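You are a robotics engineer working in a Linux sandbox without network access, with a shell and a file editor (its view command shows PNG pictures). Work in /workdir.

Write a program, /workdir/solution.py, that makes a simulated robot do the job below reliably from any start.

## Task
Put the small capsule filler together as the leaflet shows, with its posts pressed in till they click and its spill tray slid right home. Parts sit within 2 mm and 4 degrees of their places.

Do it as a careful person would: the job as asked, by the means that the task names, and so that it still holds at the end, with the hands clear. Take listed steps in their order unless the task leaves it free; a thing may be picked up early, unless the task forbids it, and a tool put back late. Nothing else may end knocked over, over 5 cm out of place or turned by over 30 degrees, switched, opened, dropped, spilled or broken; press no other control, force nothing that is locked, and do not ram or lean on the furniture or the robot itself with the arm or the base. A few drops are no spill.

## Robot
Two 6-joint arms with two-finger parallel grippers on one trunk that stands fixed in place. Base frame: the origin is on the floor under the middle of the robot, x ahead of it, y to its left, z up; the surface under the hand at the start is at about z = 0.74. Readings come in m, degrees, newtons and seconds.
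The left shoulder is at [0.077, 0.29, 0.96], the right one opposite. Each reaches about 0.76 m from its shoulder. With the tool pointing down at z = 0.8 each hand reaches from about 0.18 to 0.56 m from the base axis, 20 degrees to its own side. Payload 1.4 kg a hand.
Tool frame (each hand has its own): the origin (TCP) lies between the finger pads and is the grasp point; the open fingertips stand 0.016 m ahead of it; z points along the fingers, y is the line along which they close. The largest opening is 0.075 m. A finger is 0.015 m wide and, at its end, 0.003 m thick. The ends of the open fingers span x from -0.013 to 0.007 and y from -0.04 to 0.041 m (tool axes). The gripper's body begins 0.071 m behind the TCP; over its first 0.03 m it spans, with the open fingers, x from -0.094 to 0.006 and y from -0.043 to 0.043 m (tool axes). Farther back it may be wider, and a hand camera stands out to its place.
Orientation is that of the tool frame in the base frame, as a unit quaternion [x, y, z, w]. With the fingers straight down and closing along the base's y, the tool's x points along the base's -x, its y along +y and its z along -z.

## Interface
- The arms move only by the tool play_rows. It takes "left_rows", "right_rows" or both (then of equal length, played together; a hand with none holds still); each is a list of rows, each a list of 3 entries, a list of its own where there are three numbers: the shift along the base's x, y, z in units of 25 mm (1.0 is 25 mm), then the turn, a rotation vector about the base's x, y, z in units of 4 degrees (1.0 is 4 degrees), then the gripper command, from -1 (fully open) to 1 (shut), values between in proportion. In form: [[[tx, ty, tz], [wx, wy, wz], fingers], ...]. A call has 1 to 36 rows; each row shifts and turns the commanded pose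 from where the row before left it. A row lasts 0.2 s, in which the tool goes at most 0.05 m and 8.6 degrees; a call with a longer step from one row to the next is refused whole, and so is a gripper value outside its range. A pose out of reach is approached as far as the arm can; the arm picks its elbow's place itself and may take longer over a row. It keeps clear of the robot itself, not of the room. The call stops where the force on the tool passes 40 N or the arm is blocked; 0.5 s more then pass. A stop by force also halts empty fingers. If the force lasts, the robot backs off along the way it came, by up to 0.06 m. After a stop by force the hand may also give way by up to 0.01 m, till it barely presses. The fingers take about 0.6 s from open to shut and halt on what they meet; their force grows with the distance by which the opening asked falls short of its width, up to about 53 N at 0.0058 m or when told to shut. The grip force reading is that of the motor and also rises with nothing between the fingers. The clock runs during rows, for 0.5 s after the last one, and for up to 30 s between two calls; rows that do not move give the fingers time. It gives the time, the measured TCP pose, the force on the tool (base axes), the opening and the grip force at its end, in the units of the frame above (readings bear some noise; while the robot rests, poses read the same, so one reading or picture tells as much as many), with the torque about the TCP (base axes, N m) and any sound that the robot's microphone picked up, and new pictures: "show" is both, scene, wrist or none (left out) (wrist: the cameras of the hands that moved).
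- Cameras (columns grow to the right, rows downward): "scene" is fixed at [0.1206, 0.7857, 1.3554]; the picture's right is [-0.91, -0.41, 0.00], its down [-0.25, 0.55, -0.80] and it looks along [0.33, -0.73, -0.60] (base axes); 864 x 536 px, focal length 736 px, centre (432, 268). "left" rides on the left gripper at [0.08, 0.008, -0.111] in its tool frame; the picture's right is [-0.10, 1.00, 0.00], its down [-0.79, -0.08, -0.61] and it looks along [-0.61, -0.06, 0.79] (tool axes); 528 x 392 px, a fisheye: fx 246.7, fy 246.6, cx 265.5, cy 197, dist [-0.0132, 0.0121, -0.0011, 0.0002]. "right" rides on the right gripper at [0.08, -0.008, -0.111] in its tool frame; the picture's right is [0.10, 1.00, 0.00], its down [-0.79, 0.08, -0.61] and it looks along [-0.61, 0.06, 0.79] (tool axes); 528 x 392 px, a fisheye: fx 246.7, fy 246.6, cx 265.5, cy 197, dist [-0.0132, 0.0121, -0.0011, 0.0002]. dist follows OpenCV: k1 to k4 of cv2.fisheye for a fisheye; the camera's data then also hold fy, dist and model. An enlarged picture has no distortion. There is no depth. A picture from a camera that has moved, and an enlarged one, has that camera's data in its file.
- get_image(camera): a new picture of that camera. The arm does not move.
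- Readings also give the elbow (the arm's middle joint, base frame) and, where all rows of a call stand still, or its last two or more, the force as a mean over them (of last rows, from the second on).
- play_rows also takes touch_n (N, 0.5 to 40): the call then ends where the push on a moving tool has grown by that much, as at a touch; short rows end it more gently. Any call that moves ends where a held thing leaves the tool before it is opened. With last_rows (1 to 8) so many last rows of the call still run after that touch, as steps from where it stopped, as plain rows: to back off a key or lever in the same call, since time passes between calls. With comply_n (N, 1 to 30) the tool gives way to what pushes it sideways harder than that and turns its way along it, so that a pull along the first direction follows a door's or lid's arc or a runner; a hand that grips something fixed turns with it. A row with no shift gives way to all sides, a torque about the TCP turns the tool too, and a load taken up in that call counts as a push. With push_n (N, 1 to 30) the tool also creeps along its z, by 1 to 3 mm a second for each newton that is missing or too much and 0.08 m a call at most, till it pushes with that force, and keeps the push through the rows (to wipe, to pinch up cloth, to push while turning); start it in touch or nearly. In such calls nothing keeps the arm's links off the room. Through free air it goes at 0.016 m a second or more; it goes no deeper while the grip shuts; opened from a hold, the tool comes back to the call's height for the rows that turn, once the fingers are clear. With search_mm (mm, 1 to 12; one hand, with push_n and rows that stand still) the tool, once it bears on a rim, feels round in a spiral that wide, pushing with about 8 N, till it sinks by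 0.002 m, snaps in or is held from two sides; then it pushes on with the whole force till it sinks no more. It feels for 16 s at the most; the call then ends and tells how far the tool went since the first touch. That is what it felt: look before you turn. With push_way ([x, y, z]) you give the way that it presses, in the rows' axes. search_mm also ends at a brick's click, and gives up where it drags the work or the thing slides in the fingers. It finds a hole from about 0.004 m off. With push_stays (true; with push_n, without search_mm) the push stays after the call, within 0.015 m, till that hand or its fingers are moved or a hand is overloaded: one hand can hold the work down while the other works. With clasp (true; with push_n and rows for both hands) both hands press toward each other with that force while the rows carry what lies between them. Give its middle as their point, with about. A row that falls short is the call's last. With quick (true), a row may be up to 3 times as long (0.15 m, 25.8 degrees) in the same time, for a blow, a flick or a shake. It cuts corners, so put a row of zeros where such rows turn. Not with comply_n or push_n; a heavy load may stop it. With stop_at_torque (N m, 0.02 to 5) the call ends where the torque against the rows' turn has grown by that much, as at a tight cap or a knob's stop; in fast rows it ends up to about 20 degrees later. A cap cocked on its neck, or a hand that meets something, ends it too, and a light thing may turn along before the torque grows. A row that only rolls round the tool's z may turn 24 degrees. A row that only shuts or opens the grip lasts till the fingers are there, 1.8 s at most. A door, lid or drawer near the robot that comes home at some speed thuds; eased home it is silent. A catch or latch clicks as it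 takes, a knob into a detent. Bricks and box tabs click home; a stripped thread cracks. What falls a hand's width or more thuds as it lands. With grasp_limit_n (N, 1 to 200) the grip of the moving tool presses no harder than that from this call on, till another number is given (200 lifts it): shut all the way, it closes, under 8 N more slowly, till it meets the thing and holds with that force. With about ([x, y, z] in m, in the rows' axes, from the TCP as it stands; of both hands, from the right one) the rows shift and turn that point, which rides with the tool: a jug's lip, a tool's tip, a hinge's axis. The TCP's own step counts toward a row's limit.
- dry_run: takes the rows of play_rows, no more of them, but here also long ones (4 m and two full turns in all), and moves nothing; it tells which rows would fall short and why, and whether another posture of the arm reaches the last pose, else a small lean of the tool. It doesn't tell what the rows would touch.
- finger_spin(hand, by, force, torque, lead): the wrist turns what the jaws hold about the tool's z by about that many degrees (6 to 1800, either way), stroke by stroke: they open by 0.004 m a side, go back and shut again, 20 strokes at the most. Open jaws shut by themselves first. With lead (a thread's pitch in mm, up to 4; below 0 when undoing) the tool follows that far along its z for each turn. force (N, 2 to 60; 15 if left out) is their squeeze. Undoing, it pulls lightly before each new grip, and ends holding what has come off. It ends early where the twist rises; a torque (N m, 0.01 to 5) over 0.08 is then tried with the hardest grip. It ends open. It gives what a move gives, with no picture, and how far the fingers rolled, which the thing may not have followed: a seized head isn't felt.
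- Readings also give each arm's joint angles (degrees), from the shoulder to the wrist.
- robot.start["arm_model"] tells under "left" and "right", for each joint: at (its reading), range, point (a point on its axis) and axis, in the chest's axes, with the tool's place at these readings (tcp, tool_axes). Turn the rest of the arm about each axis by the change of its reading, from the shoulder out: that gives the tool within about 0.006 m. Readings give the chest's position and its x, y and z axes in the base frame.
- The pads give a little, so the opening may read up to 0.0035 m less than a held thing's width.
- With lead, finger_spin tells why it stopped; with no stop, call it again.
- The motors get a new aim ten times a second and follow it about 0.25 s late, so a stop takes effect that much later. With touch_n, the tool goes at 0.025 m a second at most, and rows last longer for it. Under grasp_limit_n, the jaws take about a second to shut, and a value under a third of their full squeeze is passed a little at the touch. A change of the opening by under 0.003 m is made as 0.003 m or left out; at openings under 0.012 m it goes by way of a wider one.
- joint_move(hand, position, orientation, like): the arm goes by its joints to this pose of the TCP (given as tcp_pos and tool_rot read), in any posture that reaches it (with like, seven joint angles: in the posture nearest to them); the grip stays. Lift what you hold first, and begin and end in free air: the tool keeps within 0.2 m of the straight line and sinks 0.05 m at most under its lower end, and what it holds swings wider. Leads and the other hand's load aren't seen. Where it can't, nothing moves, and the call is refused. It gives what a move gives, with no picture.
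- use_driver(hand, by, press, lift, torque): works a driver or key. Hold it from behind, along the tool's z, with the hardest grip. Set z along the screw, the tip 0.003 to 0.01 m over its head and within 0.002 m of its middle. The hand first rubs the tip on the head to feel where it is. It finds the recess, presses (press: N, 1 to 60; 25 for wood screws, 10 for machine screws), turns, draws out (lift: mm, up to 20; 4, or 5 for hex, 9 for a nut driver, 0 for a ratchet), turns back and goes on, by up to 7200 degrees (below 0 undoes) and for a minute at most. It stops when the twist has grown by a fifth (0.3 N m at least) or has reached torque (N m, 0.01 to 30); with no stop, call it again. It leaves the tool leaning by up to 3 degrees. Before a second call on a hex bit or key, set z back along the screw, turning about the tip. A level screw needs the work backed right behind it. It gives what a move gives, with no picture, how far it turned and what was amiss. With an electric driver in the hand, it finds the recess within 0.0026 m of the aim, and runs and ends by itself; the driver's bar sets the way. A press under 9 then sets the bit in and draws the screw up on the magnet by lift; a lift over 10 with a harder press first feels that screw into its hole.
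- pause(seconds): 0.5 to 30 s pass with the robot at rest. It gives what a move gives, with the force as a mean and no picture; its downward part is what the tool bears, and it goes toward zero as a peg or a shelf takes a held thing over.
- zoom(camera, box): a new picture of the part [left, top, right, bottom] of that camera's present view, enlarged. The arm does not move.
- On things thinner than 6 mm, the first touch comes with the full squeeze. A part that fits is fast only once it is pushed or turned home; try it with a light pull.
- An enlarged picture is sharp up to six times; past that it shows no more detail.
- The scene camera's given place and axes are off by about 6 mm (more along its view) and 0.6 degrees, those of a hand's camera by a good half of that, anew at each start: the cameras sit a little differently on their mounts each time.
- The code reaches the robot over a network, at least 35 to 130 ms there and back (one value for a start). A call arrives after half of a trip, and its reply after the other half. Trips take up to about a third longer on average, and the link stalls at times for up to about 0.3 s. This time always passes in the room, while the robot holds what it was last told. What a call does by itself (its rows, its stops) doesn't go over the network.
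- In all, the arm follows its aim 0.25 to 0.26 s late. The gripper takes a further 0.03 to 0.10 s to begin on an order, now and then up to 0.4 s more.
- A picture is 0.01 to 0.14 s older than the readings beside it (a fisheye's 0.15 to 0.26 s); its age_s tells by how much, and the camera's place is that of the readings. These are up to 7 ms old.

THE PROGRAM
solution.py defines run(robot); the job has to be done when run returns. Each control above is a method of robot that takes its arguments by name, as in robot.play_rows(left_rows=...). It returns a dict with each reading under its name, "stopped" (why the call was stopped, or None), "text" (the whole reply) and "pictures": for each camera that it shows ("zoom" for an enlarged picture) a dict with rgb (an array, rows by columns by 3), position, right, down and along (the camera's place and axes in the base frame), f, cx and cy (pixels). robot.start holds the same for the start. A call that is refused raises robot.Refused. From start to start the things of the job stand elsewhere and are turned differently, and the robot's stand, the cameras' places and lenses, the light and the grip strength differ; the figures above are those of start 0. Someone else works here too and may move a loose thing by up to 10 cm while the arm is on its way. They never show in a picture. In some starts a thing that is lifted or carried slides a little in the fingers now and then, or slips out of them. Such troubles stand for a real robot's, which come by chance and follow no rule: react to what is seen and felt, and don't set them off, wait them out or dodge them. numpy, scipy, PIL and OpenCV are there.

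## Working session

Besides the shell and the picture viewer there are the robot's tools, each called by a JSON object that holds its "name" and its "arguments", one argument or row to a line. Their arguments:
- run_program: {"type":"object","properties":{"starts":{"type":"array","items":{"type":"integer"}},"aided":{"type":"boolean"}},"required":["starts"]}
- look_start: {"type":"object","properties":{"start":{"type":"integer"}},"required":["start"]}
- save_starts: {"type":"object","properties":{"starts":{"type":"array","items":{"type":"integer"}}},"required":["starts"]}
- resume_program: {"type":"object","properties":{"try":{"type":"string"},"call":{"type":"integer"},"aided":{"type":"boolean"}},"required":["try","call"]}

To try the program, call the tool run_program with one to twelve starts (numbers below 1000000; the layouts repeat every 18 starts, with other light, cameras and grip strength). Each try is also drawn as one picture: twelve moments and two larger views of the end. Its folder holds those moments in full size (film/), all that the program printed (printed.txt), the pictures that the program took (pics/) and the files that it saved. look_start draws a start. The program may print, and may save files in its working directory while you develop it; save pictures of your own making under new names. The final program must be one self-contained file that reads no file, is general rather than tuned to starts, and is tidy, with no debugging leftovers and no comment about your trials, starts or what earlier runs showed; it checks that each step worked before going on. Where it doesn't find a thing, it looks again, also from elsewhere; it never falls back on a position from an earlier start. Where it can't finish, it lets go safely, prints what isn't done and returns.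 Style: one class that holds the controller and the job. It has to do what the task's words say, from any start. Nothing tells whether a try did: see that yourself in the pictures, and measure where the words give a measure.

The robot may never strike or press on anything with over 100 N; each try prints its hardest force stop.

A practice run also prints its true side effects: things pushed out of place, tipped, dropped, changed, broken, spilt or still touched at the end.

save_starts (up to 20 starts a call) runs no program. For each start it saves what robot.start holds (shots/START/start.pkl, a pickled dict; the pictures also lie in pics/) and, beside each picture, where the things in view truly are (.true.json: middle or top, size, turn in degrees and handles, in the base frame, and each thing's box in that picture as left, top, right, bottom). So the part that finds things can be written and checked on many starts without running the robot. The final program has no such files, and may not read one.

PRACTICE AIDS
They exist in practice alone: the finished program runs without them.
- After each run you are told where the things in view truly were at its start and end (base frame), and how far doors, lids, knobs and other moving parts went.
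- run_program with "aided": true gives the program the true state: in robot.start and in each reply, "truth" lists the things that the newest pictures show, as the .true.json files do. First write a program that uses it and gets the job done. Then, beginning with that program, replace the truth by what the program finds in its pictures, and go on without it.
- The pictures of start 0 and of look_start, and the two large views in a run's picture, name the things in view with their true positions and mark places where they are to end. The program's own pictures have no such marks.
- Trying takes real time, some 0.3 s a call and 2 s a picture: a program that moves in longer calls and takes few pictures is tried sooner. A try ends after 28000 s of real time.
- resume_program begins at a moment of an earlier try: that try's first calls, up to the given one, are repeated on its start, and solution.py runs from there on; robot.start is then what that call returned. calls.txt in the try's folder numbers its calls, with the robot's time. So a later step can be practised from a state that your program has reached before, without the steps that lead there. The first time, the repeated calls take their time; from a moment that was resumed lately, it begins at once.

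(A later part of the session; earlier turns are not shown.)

{"name": "run_program", "arguments": {
  "starts": [1,2,3,9,11,17],
  "aided": true
}}

```text
start 1: the program ran to its end; ended at 2247 s after 1100 calls; force stops 0; side effects: none; picture: runs/023_start1/film.png
truly, at the start (base frame, m): filler base middle [0.441, -0.068, 0.751], turned 99.0 degrees; spill tray middle [0.383, 0.217, 0.753], turned -81.0 degrees; spacer middle [0.494, 0.196, 0.753], turned -67.0 degrees; spacer middle [0.529, 0.352, 0.753], turned -164.0 degrees; spacer middle [0.468, 0.141, 0.753], turned -61.0 degrees; spacer middle [0.343, 0.122, 0.753], turned -113.0 degrees; narrow body plate middle [0.454, -0.298, 0.748], turned -82.0 degrees; narrow middle plate middle [0.535, -0.286, 0.748], turned -82.0 degrees; narrow capping plate middle [0.373, -0.31, 0.75], turned -82.0 degrees; narrow tamper middle [0.375, -0.461, 0.761], turned 6.0 degrees; guide post middle [0.516, 0.323, 0.777], turned -81.0 degrees; guide post middle [0.525, 0.268, 0.777], turned -81.0 degrees; guide post middle [0.533, 0.212, 0.777], turned -81.0 degrees; guide post middle [0.542, 0.157, 0.777], turned -81.0 degrees; plate tray middle [0.459, -0.333, 0.744], turned -82.0 degrees; post tray middle [0.445, 0.227, 0.747], turned -81.0 degrees
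truly, at the end (base frame, m): filler base middle [0.402, -0.04, 0.751], turned -143.0 degrees; spill tray middle [0.394, -0.03, 0.765], turned -143.0 degrees; spacer middle [0.442, 0.01, 0.768], turned -107.0 degrees; spacer middle [0.362, -0.091, 0.768], turned 135.0 degrees; spacer middle [0.46, -0.016, 0.768], turned -94.0 degrees; spacer middle [0.342, -0.065, 0.768], turned -180.0 degrees; narrow body plate middle [0.402, -0.041, 0.782], turned -143.0 degrees; narrow middle plate middle [0.402, -0.041, 0.791], turned -143.0 degrees; narrow capping plate middle [0.402, -0.041, 0.801], turned -143.0 degrees; narrow tamper middle [0.402, -0.041, 0.814], turned 37.0 degrees; guide post middle [0.461, -0.016, 0.78], turned 138.0 degrees; guide post middle [0.362, -0.091, 0.78], turned -129.0 degrees; guide post middle [0.343, -0.065, 0.78], turned -117.0 degrees; plate tray middle [0.459, -0.333, 0.744], turned -82.0 degrees; post tray middle [0.445, 0.227, 0.747], turned -81.0 degrees
Trying again: a place is out of the left arm's reach
Trying again: the spacer could not be taken
Trying again: the spill tray was not found
Trying again: the spill tray was not found
Trying again: the spill tray was not found
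Trying again: the spill tray was not found
Trying again: the spill tray was not found
Trying again: the spill tray was not found
Trying again: the spill tray was not found
Trying again: the spill tray was not found
Trying again: the spill tray was not found
Trying again: the spill tray was not found
FAILED the spill tray could not be fitted

start 2: the program ran to its end; ended at 1771 s after 919 calls; force stops 0; side effects: none; picture: runs/023_start2/film.png
truly, at the start (base frame, m): filler base middle [0.401, 0.092, 0.751], turned -139.0 degrees; spill tray middle [0.28, 0.333, 0.753], turned -85.0 degrees; spacer middle [0.296, 0.458, 0.753], turned 110.0 degrees; spacer middle [0.358, 0.286, 0.753], turned 12.0 degrees; spacer middle [0.478, 0.259, 0.753], turned 32.0 degrees; spacer middle [0.262, 0.41, 0.753], turned 160.0 degrees; narrow body plate middle [0.345, -0.213, 0.748], turned -91.0 degrees; narrow middle plate middle [0.427, -0.215, 0.748], turned -91.0 degrees; narrow capping plate middle [0.263, -0.211, 0.75], turned -91.0 degrees; narrow tamper middle [0.421, -0.359, 0.761], turned -94.0 degrees; guide post middle [0.421, 0.429, 0.777], turned -85.0 degrees; guide post middle [0.425, 0.373, 0.777], turned -85.0 degrees; guide post middle [0.43, 0.317, 0.777], turned -85.0 degrees; guide post middle [0.435, 0.261, 0.777], turned -85.0 degrees; plate tray middle [0.344, -0.249, 0.744], turned -91.0 degrees; post tray middle [0.343, 0.338, 0.747], turned -85.0 degrees
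truly, at the end (base frame, m): filler base middle [0.314, 0.014, 0.751], turned -129.0 degrees; spill tray middle [0.304, 0.022, 0.765], turned -129.0 degrees; spacer middle [0.366, 0.052, 0.768], turned 37.0 degrees; spacer middle [0.263, -0.024, 0.768], turned -24.0 degrees; spacer middle [0.34, 0.072, 0.768], turned -2.0 degrees; spacer middle [0.287, -0.044, 0.768], turned 30.0 degrees; narrow body plate middle [0.314, 0.014, 0.782], turned -129.0 degrees; narrow middle plate middle [0.314, 0.015, 0.791], turned 51.0 degrees; narrow capping plate middle [0.314, 0.015, 0.801], turned -129.0 degrees; narrow tamper middle [0.314, 0.015, 0.814], turned 51.0 degrees; guide post middle [0.365, 0.052, 0.78], turned -54.0 degrees; guide post middle [0.287, -0.044, 0.78], turned -139.0 degrees; guide post middle [0.34, 0.073, 0.78], turned -127.0 degrees; guide post middle [0.262, -0.024, 0.78], turned -119.0 degrees; post tray middle [0.343, 0.338, 0.747], turned -85.0 degrees; plate tray middle [0.345, -0.249, 0.744], turned -91.0 degrees
Trying again: a place is out of the left arm's reach
Trying again: the spill tray was not found
Trying again: the spill tray was not found
Trying again: the spill tray was not found
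Trying again: the spill tray was not found
Trying again: the spill tray was not found
Trying again: the spill tray was not found
Trying again: the spill tray was not found
Trying again: the spill tray was not found

start 3: the program ran to its end; ended at 1520 s after 537 calls; force stops 0; side effects: none; picture: runs/023_start3/film.png
truly, at the start (base frame, m): filler base middle [0.451, 0.101, 0.751], turned -52.0 degrees; spill tray middle [0.294, 0.444, 0.753], turned 111.0 degrees; spacer middle [0.286, 0.274, 0.753], turned 97.0 degrees; spacer middle [0.411, 0.507, 0.753], turned -163.0 degrees; spacer middle [0.323, 0.332, 0.753], turned -151.0 degrees; spacer middle [0.445, 0.275, 0.753], turned -111.0 degrees; narrow body plate middle [0.389, -0.136, 0.748], turned -85.0 degrees; narrow middle plate middle [0.47, -0.129, 0.748], turned -85.0 degrees; narrow capping plate middle [0.307, -0.143, 0.75], turned -85.0 degrees; narrow tamper middle [0.392, -0.314, 0.759], turned -175.0 degrees; guide post middle [0.451, 0.475, 0.777], turned -87.0 degrees; guide post middle [0.454, 0.419, 0.777], turned -87.0 degrees; guide post middle [0.456, 0.363, 0.777], turned -87.0 degrees; guide post middle [0.458, 0.307, 0.777], turned -87.0 degrees; plate tray middle [0.392, -0.172, 0.744], turned -85.0 degrees; post tray middle [0.37, 0.387, 0.747], turned -87.0 degrees
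truly, at the end (base frame, m): filler base middle [0.363, 0.073, 0.751], turned -124.0 degrees; spill tray middle [0.352, 0.08, 0.765], turned -124.0 degrees; spacer middle [0.286, 0.274, 0.753], turned 97.0 degrees; spacer middle [0.411, 0.507, 0.753], turned -163.0 degrees; spacer middle [0.323, 0.332, 0.753], turned -151.0 degrees; spacer middle [0.445, 0.275, 0.753], turned -111.0 degrees; narrow body plate middle [0.389, -0.136, 0.748], turned -85.0 degrees; narrow middle plate middle [0.47, -0.129, 0.748], turned -85.0 degrees; narrow capping plate middle [0.307, -0.143, 0.75], turned -85.0 degrees; narrow tamper middle [0.392, -0.314, 0.759], turned -175.0 degrees; guide post middle [0.354, 0.04, 0.767], turned 137.0 degrees; guide post middle [0.347, 0.056, 0.766], turned 130.0 degrees; guide post middle [0.384, 0.134, 0.78], turned -135.0 degrees; guide post middle [0.315, 0.031, 0.78], turned -123.0 degrees; post tray middle [0.37, 0.387, 0.747], turned -87.0 degrees; plate tray middle [0.392, -0.172, 0.744], turned -85.0 degrees
Trying again: the left arm stopped: row 3 (row 3: joint 4 at its end (1 is at the shoulder); short by 0.008 m and 2.0 degrees)
And: the left arm stopped: row 3 (row 3: joint 4 at its end (1 is at the shoulder); short by 0.007 m and 0.0 degrees)
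Trying again: a place is out of the left arm's reach
And: a place is out of the left arm's reach
Trying again: the post could not be taken
Trying again: the post could not be taken
Trying again: the post could not be taken
Trying again: the post could not be taken
Trying again: the post could not be taken
Trying again: the post could not be taken
FAILED the post could not be fitted

start 9: the program ran to its end; ended at 1112 s after 680 calls; force stops 0; side effects: none; picture: runs/023_start9/film.png
truly, at the start (base frame, m): filler base middle [0.463, -0.085, 0.751], turned -53.0 degrees; spill tray middle [0.336, 0.168, 0.753], turned -83.0 degrees; spacer middle [0.318, 0.279, 0.753], turned 10.0 degrees; spacer middle [0.352, 0.086, 0.753], turned 81.0 degrees; spacer middle [0.435, 0.19, 0.753], turned -110.0 degrees; spacer middle [0.56, 0.205, 0.746], turned -82.0 degrees; narrow body plate middle [0.389, -0.337, 0.748], turned -91.0 degrees; narrow middle plate middle [0.471, -0.339, 0.748], turned -91.0 degrees; narrow capping plate middle [0.307, -0.336, 0.75], turned -91.0 degrees; narrow tamper middle [0.465, -0.458, 0.761], turned -162.0 degrees; guide post middle [0.473, 0.269, 0.777], turned -83.0 degrees; guide post middle [0.48, 0.213, 0.777], turned -83.0 degrees; guide post middle [0.486, 0.158, 0.777], turned -83.0 degrees; guide post middle [0.493, 0.102, 0.777], turned -83.0 degrees; plate tray middle [0.389, -0.373, 0.744], turned -91.0 degrees; post tray middle [0.399, 0.175, 0.747], turned -83.0 degrees
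truly, at the end (base frame, m): filler base middle [0.343, -0.08, 0.751], turned -138.0 degrees; spill tray middle [0.334, -0.07, 0.765], turned -138.0 degrees; spacer middle [0.307, -0.133, 0.768], turned -14.0 degrees; spacer middle [0.285, -0.109, 0.768], turned 50.0 degrees; spacer middle [0.379, -0.026, 0.768], turned -151.0 degrees; spacer middle [0.4, -0.05, 0.768], turned 3.0 degrees; narrow body plate middle [0.343, -0.079, 0.782], turned -138.0 degrees; narrow middle plate middle [0.343, -0.08, 0.791], turned 42.0 degrees; narrow capping plate middle [0.343, -0.08, 0.801], turned -138.0 degrees; narrow tamper middle [0.344, -0.08, 0.814], turned -138.0 degrees; guide post middle [0.399, -0.05, 0.78], turned 147.0 degrees; guide post middle [0.307, -0.133, 0.78], turned -121.0 degrees; guide post middle [0.378, -0.026, 0.78], turned -118.0 degrees; guide post middle [0.286, -0.109, 0.78], turned -105.0 degrees; plate tray middle [0.389, -0.373, 0.744], turned -91.0 degrees; post tray middle [0.399, 0.175, 0.747], turned -83.0 degrees
Trying again: the right arm stopped: stopped in row 13 (right hand): the held thing left the tool; the commanded pose is now the measured one
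Trying again: a place is out of the left arm's reach

start 11: the program ran to its end; ended at 350 s after 178 calls; force stops 0; side effects: none; picture: runs/023_start11/film.png
truly, at the start (base frame, m): filler base middle [0.443, -0.021, 0.751], turned -157.0 degrees; spill tray middle [0.27, 0.248, 0.753], turned 103.0 degrees; spacer middle [0.258, 0.143, 0.753], turned 40.0 degrees; spacer middle [0.338, 0.363, 0.753], turned -2.0 degrees; spacer middle [0.516, 0.18, 0.746], turned 79.0 degrees; spacer middle [0.302, 0.351, 0.753], turned -166.0 degrees; narrow body plate middle [0.403, -0.322, 0.748], turned -95.0 degrees; narrow middle plate middle [0.484, -0.328, 0.748], turned -95.0 degrees; narrow capping plate middle [0.321, -0.315, 0.75], turned -95.0 degrees; narrow tamper middle [0.321, -0.466, 0.761], turned 175.0 degrees; guide post middle [0.427, 0.335, 0.777], turned -87.0 degrees; guide post middle [0.43, 0.279, 0.777], turned -87.0 degrees; guide post middle [0.432, 0.223, 0.777], turned -87.0 degrees; guide post middle [0.435, 0.167, 0.777], turned -87.0 degrees; post tray middle [0.346, 0.247, 0.747], turned -87.0 degrees; plate tray middle [0.4, -0.357, 0.744], turned -95.0 degrees
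truly, at the end (base frame, m): filler base middle [0.347, 0.174, 0.756], turned -129.0 degrees; spill tray middle [0.316, 0.226, 0.765], turned -92.0 degrees; spacer middle [0.259, 0.147, 0.753], turned 40.0 degrees; spacer middle [0.339, 0.366, 0.753], turned -2.0 degrees; spacer middle [0.516, 0.18, 0.746], turned 79.0 degrees; spacer middle [0.303, 0.355, 0.753], turned -166.0 degrees; narrow body plate middle [0.403, -0.322, 0.748], turned -95.0 degrees; narrow middle plate middle [0.484, -0.328, 0.748], turned -95.0 degrees; narrow capping plate middle [0.321, -0.315, 0.75], turned -95.0 degrees; narrow tamper middle [0.321, -0.466, 0.761], turned 175.0 degrees; guide post middle [0.429, 0.338, 0.777], turned -88.0 degrees; guide post middle [0.431, 0.282, 0.777], turned -88.0 degrees; guide post middle [0.433, 0.226, 0.777], turned -88.0 degrees; guide post middle [0.436, 0.17, 0.777], turned -88.0 degrees; post tray middle [0.347, 0.251, 0.747], turned -88.0 degrees; plate tray middle [0.4, -0.357, 0.744], turned -95.0 degrees
Trying again: the spill tray missed its rails
Trying again: the spill tray can't be brought to its place
Trying again: the left arm stopped: row 16 (row 16: the arm would meet the robot's body; short by 0.003 m and 1.0 degrees)
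Trying again: the spill tray can't be brought to its place
Trying again: the left arm stopped: stopped in row 26 (left hand): the arm was blocked (arm near the robot's body); the commanded pose is now the measured one
Trying again: the left arm stopped: row 2 (row 2: the arm would meet the robot's body; short by 0.006 m and 4.0 degrees)
Trying again: the left arm stopped: row 1 (row 1: the arm would meet the robot's body; short by 0.01 m and 7.0 degrees)
Trying again: the left arm stopped: row 1 (row 1: the arm would meet the robot's body; short by 0.01 m and 7.0 degrees)
Trying again: the left arm stopped: row 1 (row 1: the arm would meet the robot's body; short by 0.01 m and 7.0 degrees)
Trying again: the left arm stopped: row 1 (row 1: the arm would meet the robot's body; short by 0.011 m and 7.0 degrees)
FAILED the spill tray could not be fitted

start 17: the program ran to its end; ended at 1223 s after 532 calls; force stops 1, the hardest at 40 N; side effects: none; picture: runs/023_start17/film.png
truly, at the start (base frame, m): filler base middle [0.528, 0.025, 0.751], turned 19.0 degrees; spill tray middle [0.367, 0.293, 0.753], turned -62.0 degrees; spacer middle [0.608, 0.192, 0.749], turned 9.0 degrees; spacer middle [0.539, 0.175, 0.746], turned 63.0 degrees; spacer middle [0.453, 0.43, 0.753], turned 16.0 degrees; spacer middle [0.518, 0.484, 0.746], turned -3.0 degrees; narrow body plate middle [0.503, -0.192, 0.748], turned -90.0 degrees; narrow middle plate middle [0.585, -0.192, 0.748], turned -90.0 degrees; narrow capping plate middle [0.421, -0.192, 0.75], turned -90.0 degrees; narrow tamper middle [0.502, -0.316, 0.761], turned 0.0 degrees; guide post middle [0.545, 0.409, 0.777], turned -90.0 degrees; guide post middle [0.545, 0.353, 0.777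], turned -90.0 degrees; guide post middle [0.545, 0.297, 0.777], turned -90.0 degrees; guide post middle [0.545, 0.241, 0.777], turned -90.0 degrees; post tray middle [0.46, 0.325, 0.747], turned -90.0 degrees; plate tray middle [0.503, -0.228, 0.744], turned -90.0 degrees
truly, at the end (base frame, m): filler base middle [0.417, 0.029, 0.751], turned -135.0 degrees; spill tray middle [0.408, 0.039, 0.765], turned -135.0 degrees; spacer middle [0.362, -0.003, 0.768], turned 66.0 degrees; spacer middle [0.45, 0.084, 0.768], turned 97.0 degrees; spacer middle [0.453, 0.43, 0.753], turned 16.0 degrees; spacer middle [0.518, 0.484, 0.746], turned -3.0 degrees; narrow body plate middle [0.503, -0.192, 0.748], turned -90.0 degrees; narrow middle plate middle [0.585, -0.192, 0.748], turned -90.0 degrees; narrow capping plate middle [0.421, -0.192, 0.75], turned -90.0 degrees; narrow tamper middle [0.502, -0.316, 0.761], turned 0.0 degrees; guide post middle [0.472, 0.061, 0.78], turned -149.0 degrees; guide post middle [0.384, -0.026, 0.78], turned -143.0 degrees; guide post middle [0.45, 0.084, 0.78], turned -135.0 degrees; guide post middle [0.361, -0.003, 0.78], turned -126.0 degrees; post tray middle [0.46, 0.325, 0.747], turned -90.0 degrees; plate tray middle [0.503, -0.228, 0.744], turned -90.0 degrees
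Trying again: the spill tray missed its rails
Trying again: the spill tray missed its rails
Trying again: the spill tray missed its rails
Trying again: the spill tray missed its rails
Trying again: the left arm stopped: stopped in row 10 (left hand): the force on the tool passed its limit at 40 N (the readings are from after the stop); the commanded pose is now the measured one
And: a place is out of the left arm's reach
Trying again: there is no way to take the lying spacer
Trying again: there is no way to take the lying spacer
Trying again: there is no way to take the lying spacer
Trying again: there is no way to take the lying spacer
Trying again: there is no way to take the lying spacer
Trying again: there is no way to take the lying spacer
Trying again: there is no way to take the lying spacer
Trying again: there is no way to take the lying spacer
Trying again: there is no way to take the lying spacer
Trying again: there is no way to take the lying spacer
FAILED the spacer could not be fitted
```

```bash
cd /workdir && ls && wc -l dev/*.py && cat solution.py && cat dev/debug.py
```

```text
a.txt
b.txt
dev
dev_old1
pics
runs
shots
solution.py
start0
truth.py
   128 dev/arms.py
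    32 dev/cal0.py
    32 dev/cal1.py
    70 dev/debug.py
    61 dev/dlib.py
    68 dev/fit0.py
    14 dev/geo1.py
    48 dev/geo2.py
    49 dev/geo3.py
   848 dev/job.py
    30 dev/kin.py
    40 dev/models.py
    16 dev/mont.py
    11 dev/off.py
    26 dev/pf.py
    14 dev/rect.py
   148 dev/shapes.py
    16 dev/t1.py
    29 dev/t2.py
    21 dev/t3.py
    18 dev/t4.py
    13 dev/t5.py
    27 dev/t6.py
    16 dev/t7.py
    11 dev/v.py
   375 dev/vis.py
   300 dev/vis_old.py
  2461 total
import sys; sys.path.insert(0,'/workdir/dev')
from debug import *
@guard
def run(robot):
    s=Debug(robot); s.keep=1
    try: s.assemble(); s.log('DONE')
    except Trouble as e: s.log('FAILED',e); print('FAILED',e)
    s.leave()
import sys; sys.path.insert(0,'/workdir/dev')
from job import *
import pickle,time,os,traceback
np.set_printoptions(precision=2,suppress=True,linewidth=200)
def draw(view,part,frame,im=None,col=(0,255,0)):
    if im is None:
        im=view.rgb[...,::-1].copy(); m=view.clear==0; im[m]=im[m]*0.85+np.array([38,0,20])*0.99
    e=edges_seen(part,frame,view)
    if len(e)==0: return im
    p,n,_=in_picture(view,frame,e)
    for a,b in zip(p,n):
        if np.abs(a).max()>5000: continue
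        t=np.array([b[1],-b[0]])*0.8
        cv2.line(im,tuple(((a-t)*16).round().astype(int).tolist()),tuple(((a+t)*16).round().astype(int).tolist()),col,1,cv2.LINE_AA,4)
    return im
def show(F):
    return '(%.1f %.1f %.1f yaw %.1f tilt %.1f)'%(*(F[:3,3]/MM),heading(F)/DEG,np.arccos(min(1,abs(F[2,2])))/DEG)
class Spy:
    def __init__(s,robot,job): s.r=robot;s.j=job;s.start=robot.start;s.n=0;s.truth=robot.start.get('truth')
    def __getattr__(s,k):
        f=getattr(s.r,k)
        if not callable(f) or k=='Refused': return f
        def g(**a):
            r=f(**a); s.n+=1
            if r.get('truth'): s.truth=r['truth']
            extra={k:v for k,v in r.items() if not any(w in k for w in('tcp_pos','tool_rot','wrist_','finger_gap','gripper_force','joint','elbow','chest','text','time','pictures','truth','mean force')) and v}
            if extra and k!='zoom': s.j.log('reply',extra)
            return r
        return g
class Debug(Job):
    def __init__(s,robot):
        s.f=open('log.txt','a',buffering=1); s.k=0; s.t0=time.time(); os.makedirs('dbg',exist_ok=True)
        super().__init__(Spy(robot,s))
    def log(s,*a): print('[%d]'%s.robot.n,*a,file=s.f)
    def true(s,name): return [(t['centre'],t['yaw'],t['tilt']) for t in s.robot.truth or [] if name in t['name']]
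    def dump(s):
        for t in s.things: s.log('   ',t.kind.name,show(t.frame),'%.2f'%getattr(t,'score',0))
    def save(s,tag):
        d={k:v for k,v in vars(s).items() if k not in('robot','f','reply','t0')}; d['calls']=s.robot.n
        pickle.dump(d,open(tag+'.state','wb')); s.log('saved',tag)
    @classmethod
    def load(c,robot,path):
        s=c.__new__(c); d=pickle.load(open('/workdir/runs/'+path+'.state','rb')); vars(s).update(d)
        s.f=open('log.txt','a',buffering=1); s.k=0; s.t0=time.time(); os.makedirs('dbg',exist_ok=True)
        s.robot=Spy(robot,s); s.robot.n=d['calls']; s.kinds=all_kinds()
        for t in s.things+[a.held for a in s.arms if a.held]:
            same=t.shape is t.kind.shape; t.kind=s.kinds[t.kind.name]
            if same: t.shape=t.kind.shape
        done=[x.done for x in s.steps]; s.steps=s.leaflet()
        for x,k in zip(s.steps,done): x.done=k
        s.read(robot.start); return s
    def trace(s,what,*d):
        if what=='fits':
            name,view,part,fits=d; s.k+=1
            im=draw(view,part,fits[0].frame) if fits else view.rgb[...,::-1].copy()
            for f in fits[1:]:
                if f.score>0.5 and np.linalg.norm(f.frame[:3,3]-fits[0].frame[:3,3])>0.01: draw(view,part,f.frame,im,(0,255,255))
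            cv2.putText(im,'%s %s'%(name,' '.join('%.2f'%f.score for f in fits[:4])),(60,18),0,0.55,(255,255,255),1)
            cv2.imwrite('dbg/%03d.jpg'%s.k,im,[cv2.IMWRITE_JPEG_QUALITY,92])
            if getattr(s,'keep',0): pickle.dump(dict(name=name,rgb=view.rgb,f=view.f,centre=view.centre,camera=view.camera,clear=np.packbits(view.clear),frame=fits[0].frame if fits else None),open('dbg/%03d.pkl'%s.k,'wb'))
            s.log('#%d'%s.k,name,' '.join('%.2f'%f.score for f in fits[:5]),show(fits[0].frame) if fits else '',fits[0].count if fits else '')
        elif what=='save': s.save(d[0]); s.log('cpu %.0f real %.0f sim %.0f'%(time.process_time(),time.time()-s.t0,s.reply['time']))
        else: s.log(what,*[show(x) if getattr(x,'shape',0)==(4,4) else round(x,2) if isinstance(x,float) else x for x in d])

def guard(f):
    def run(robot):
        try: f(robot)
        except Exception as e:
            open('log.txt','a').write(traceback.format_exc()); print('EXC',repr(e)[:150])
    return run
```

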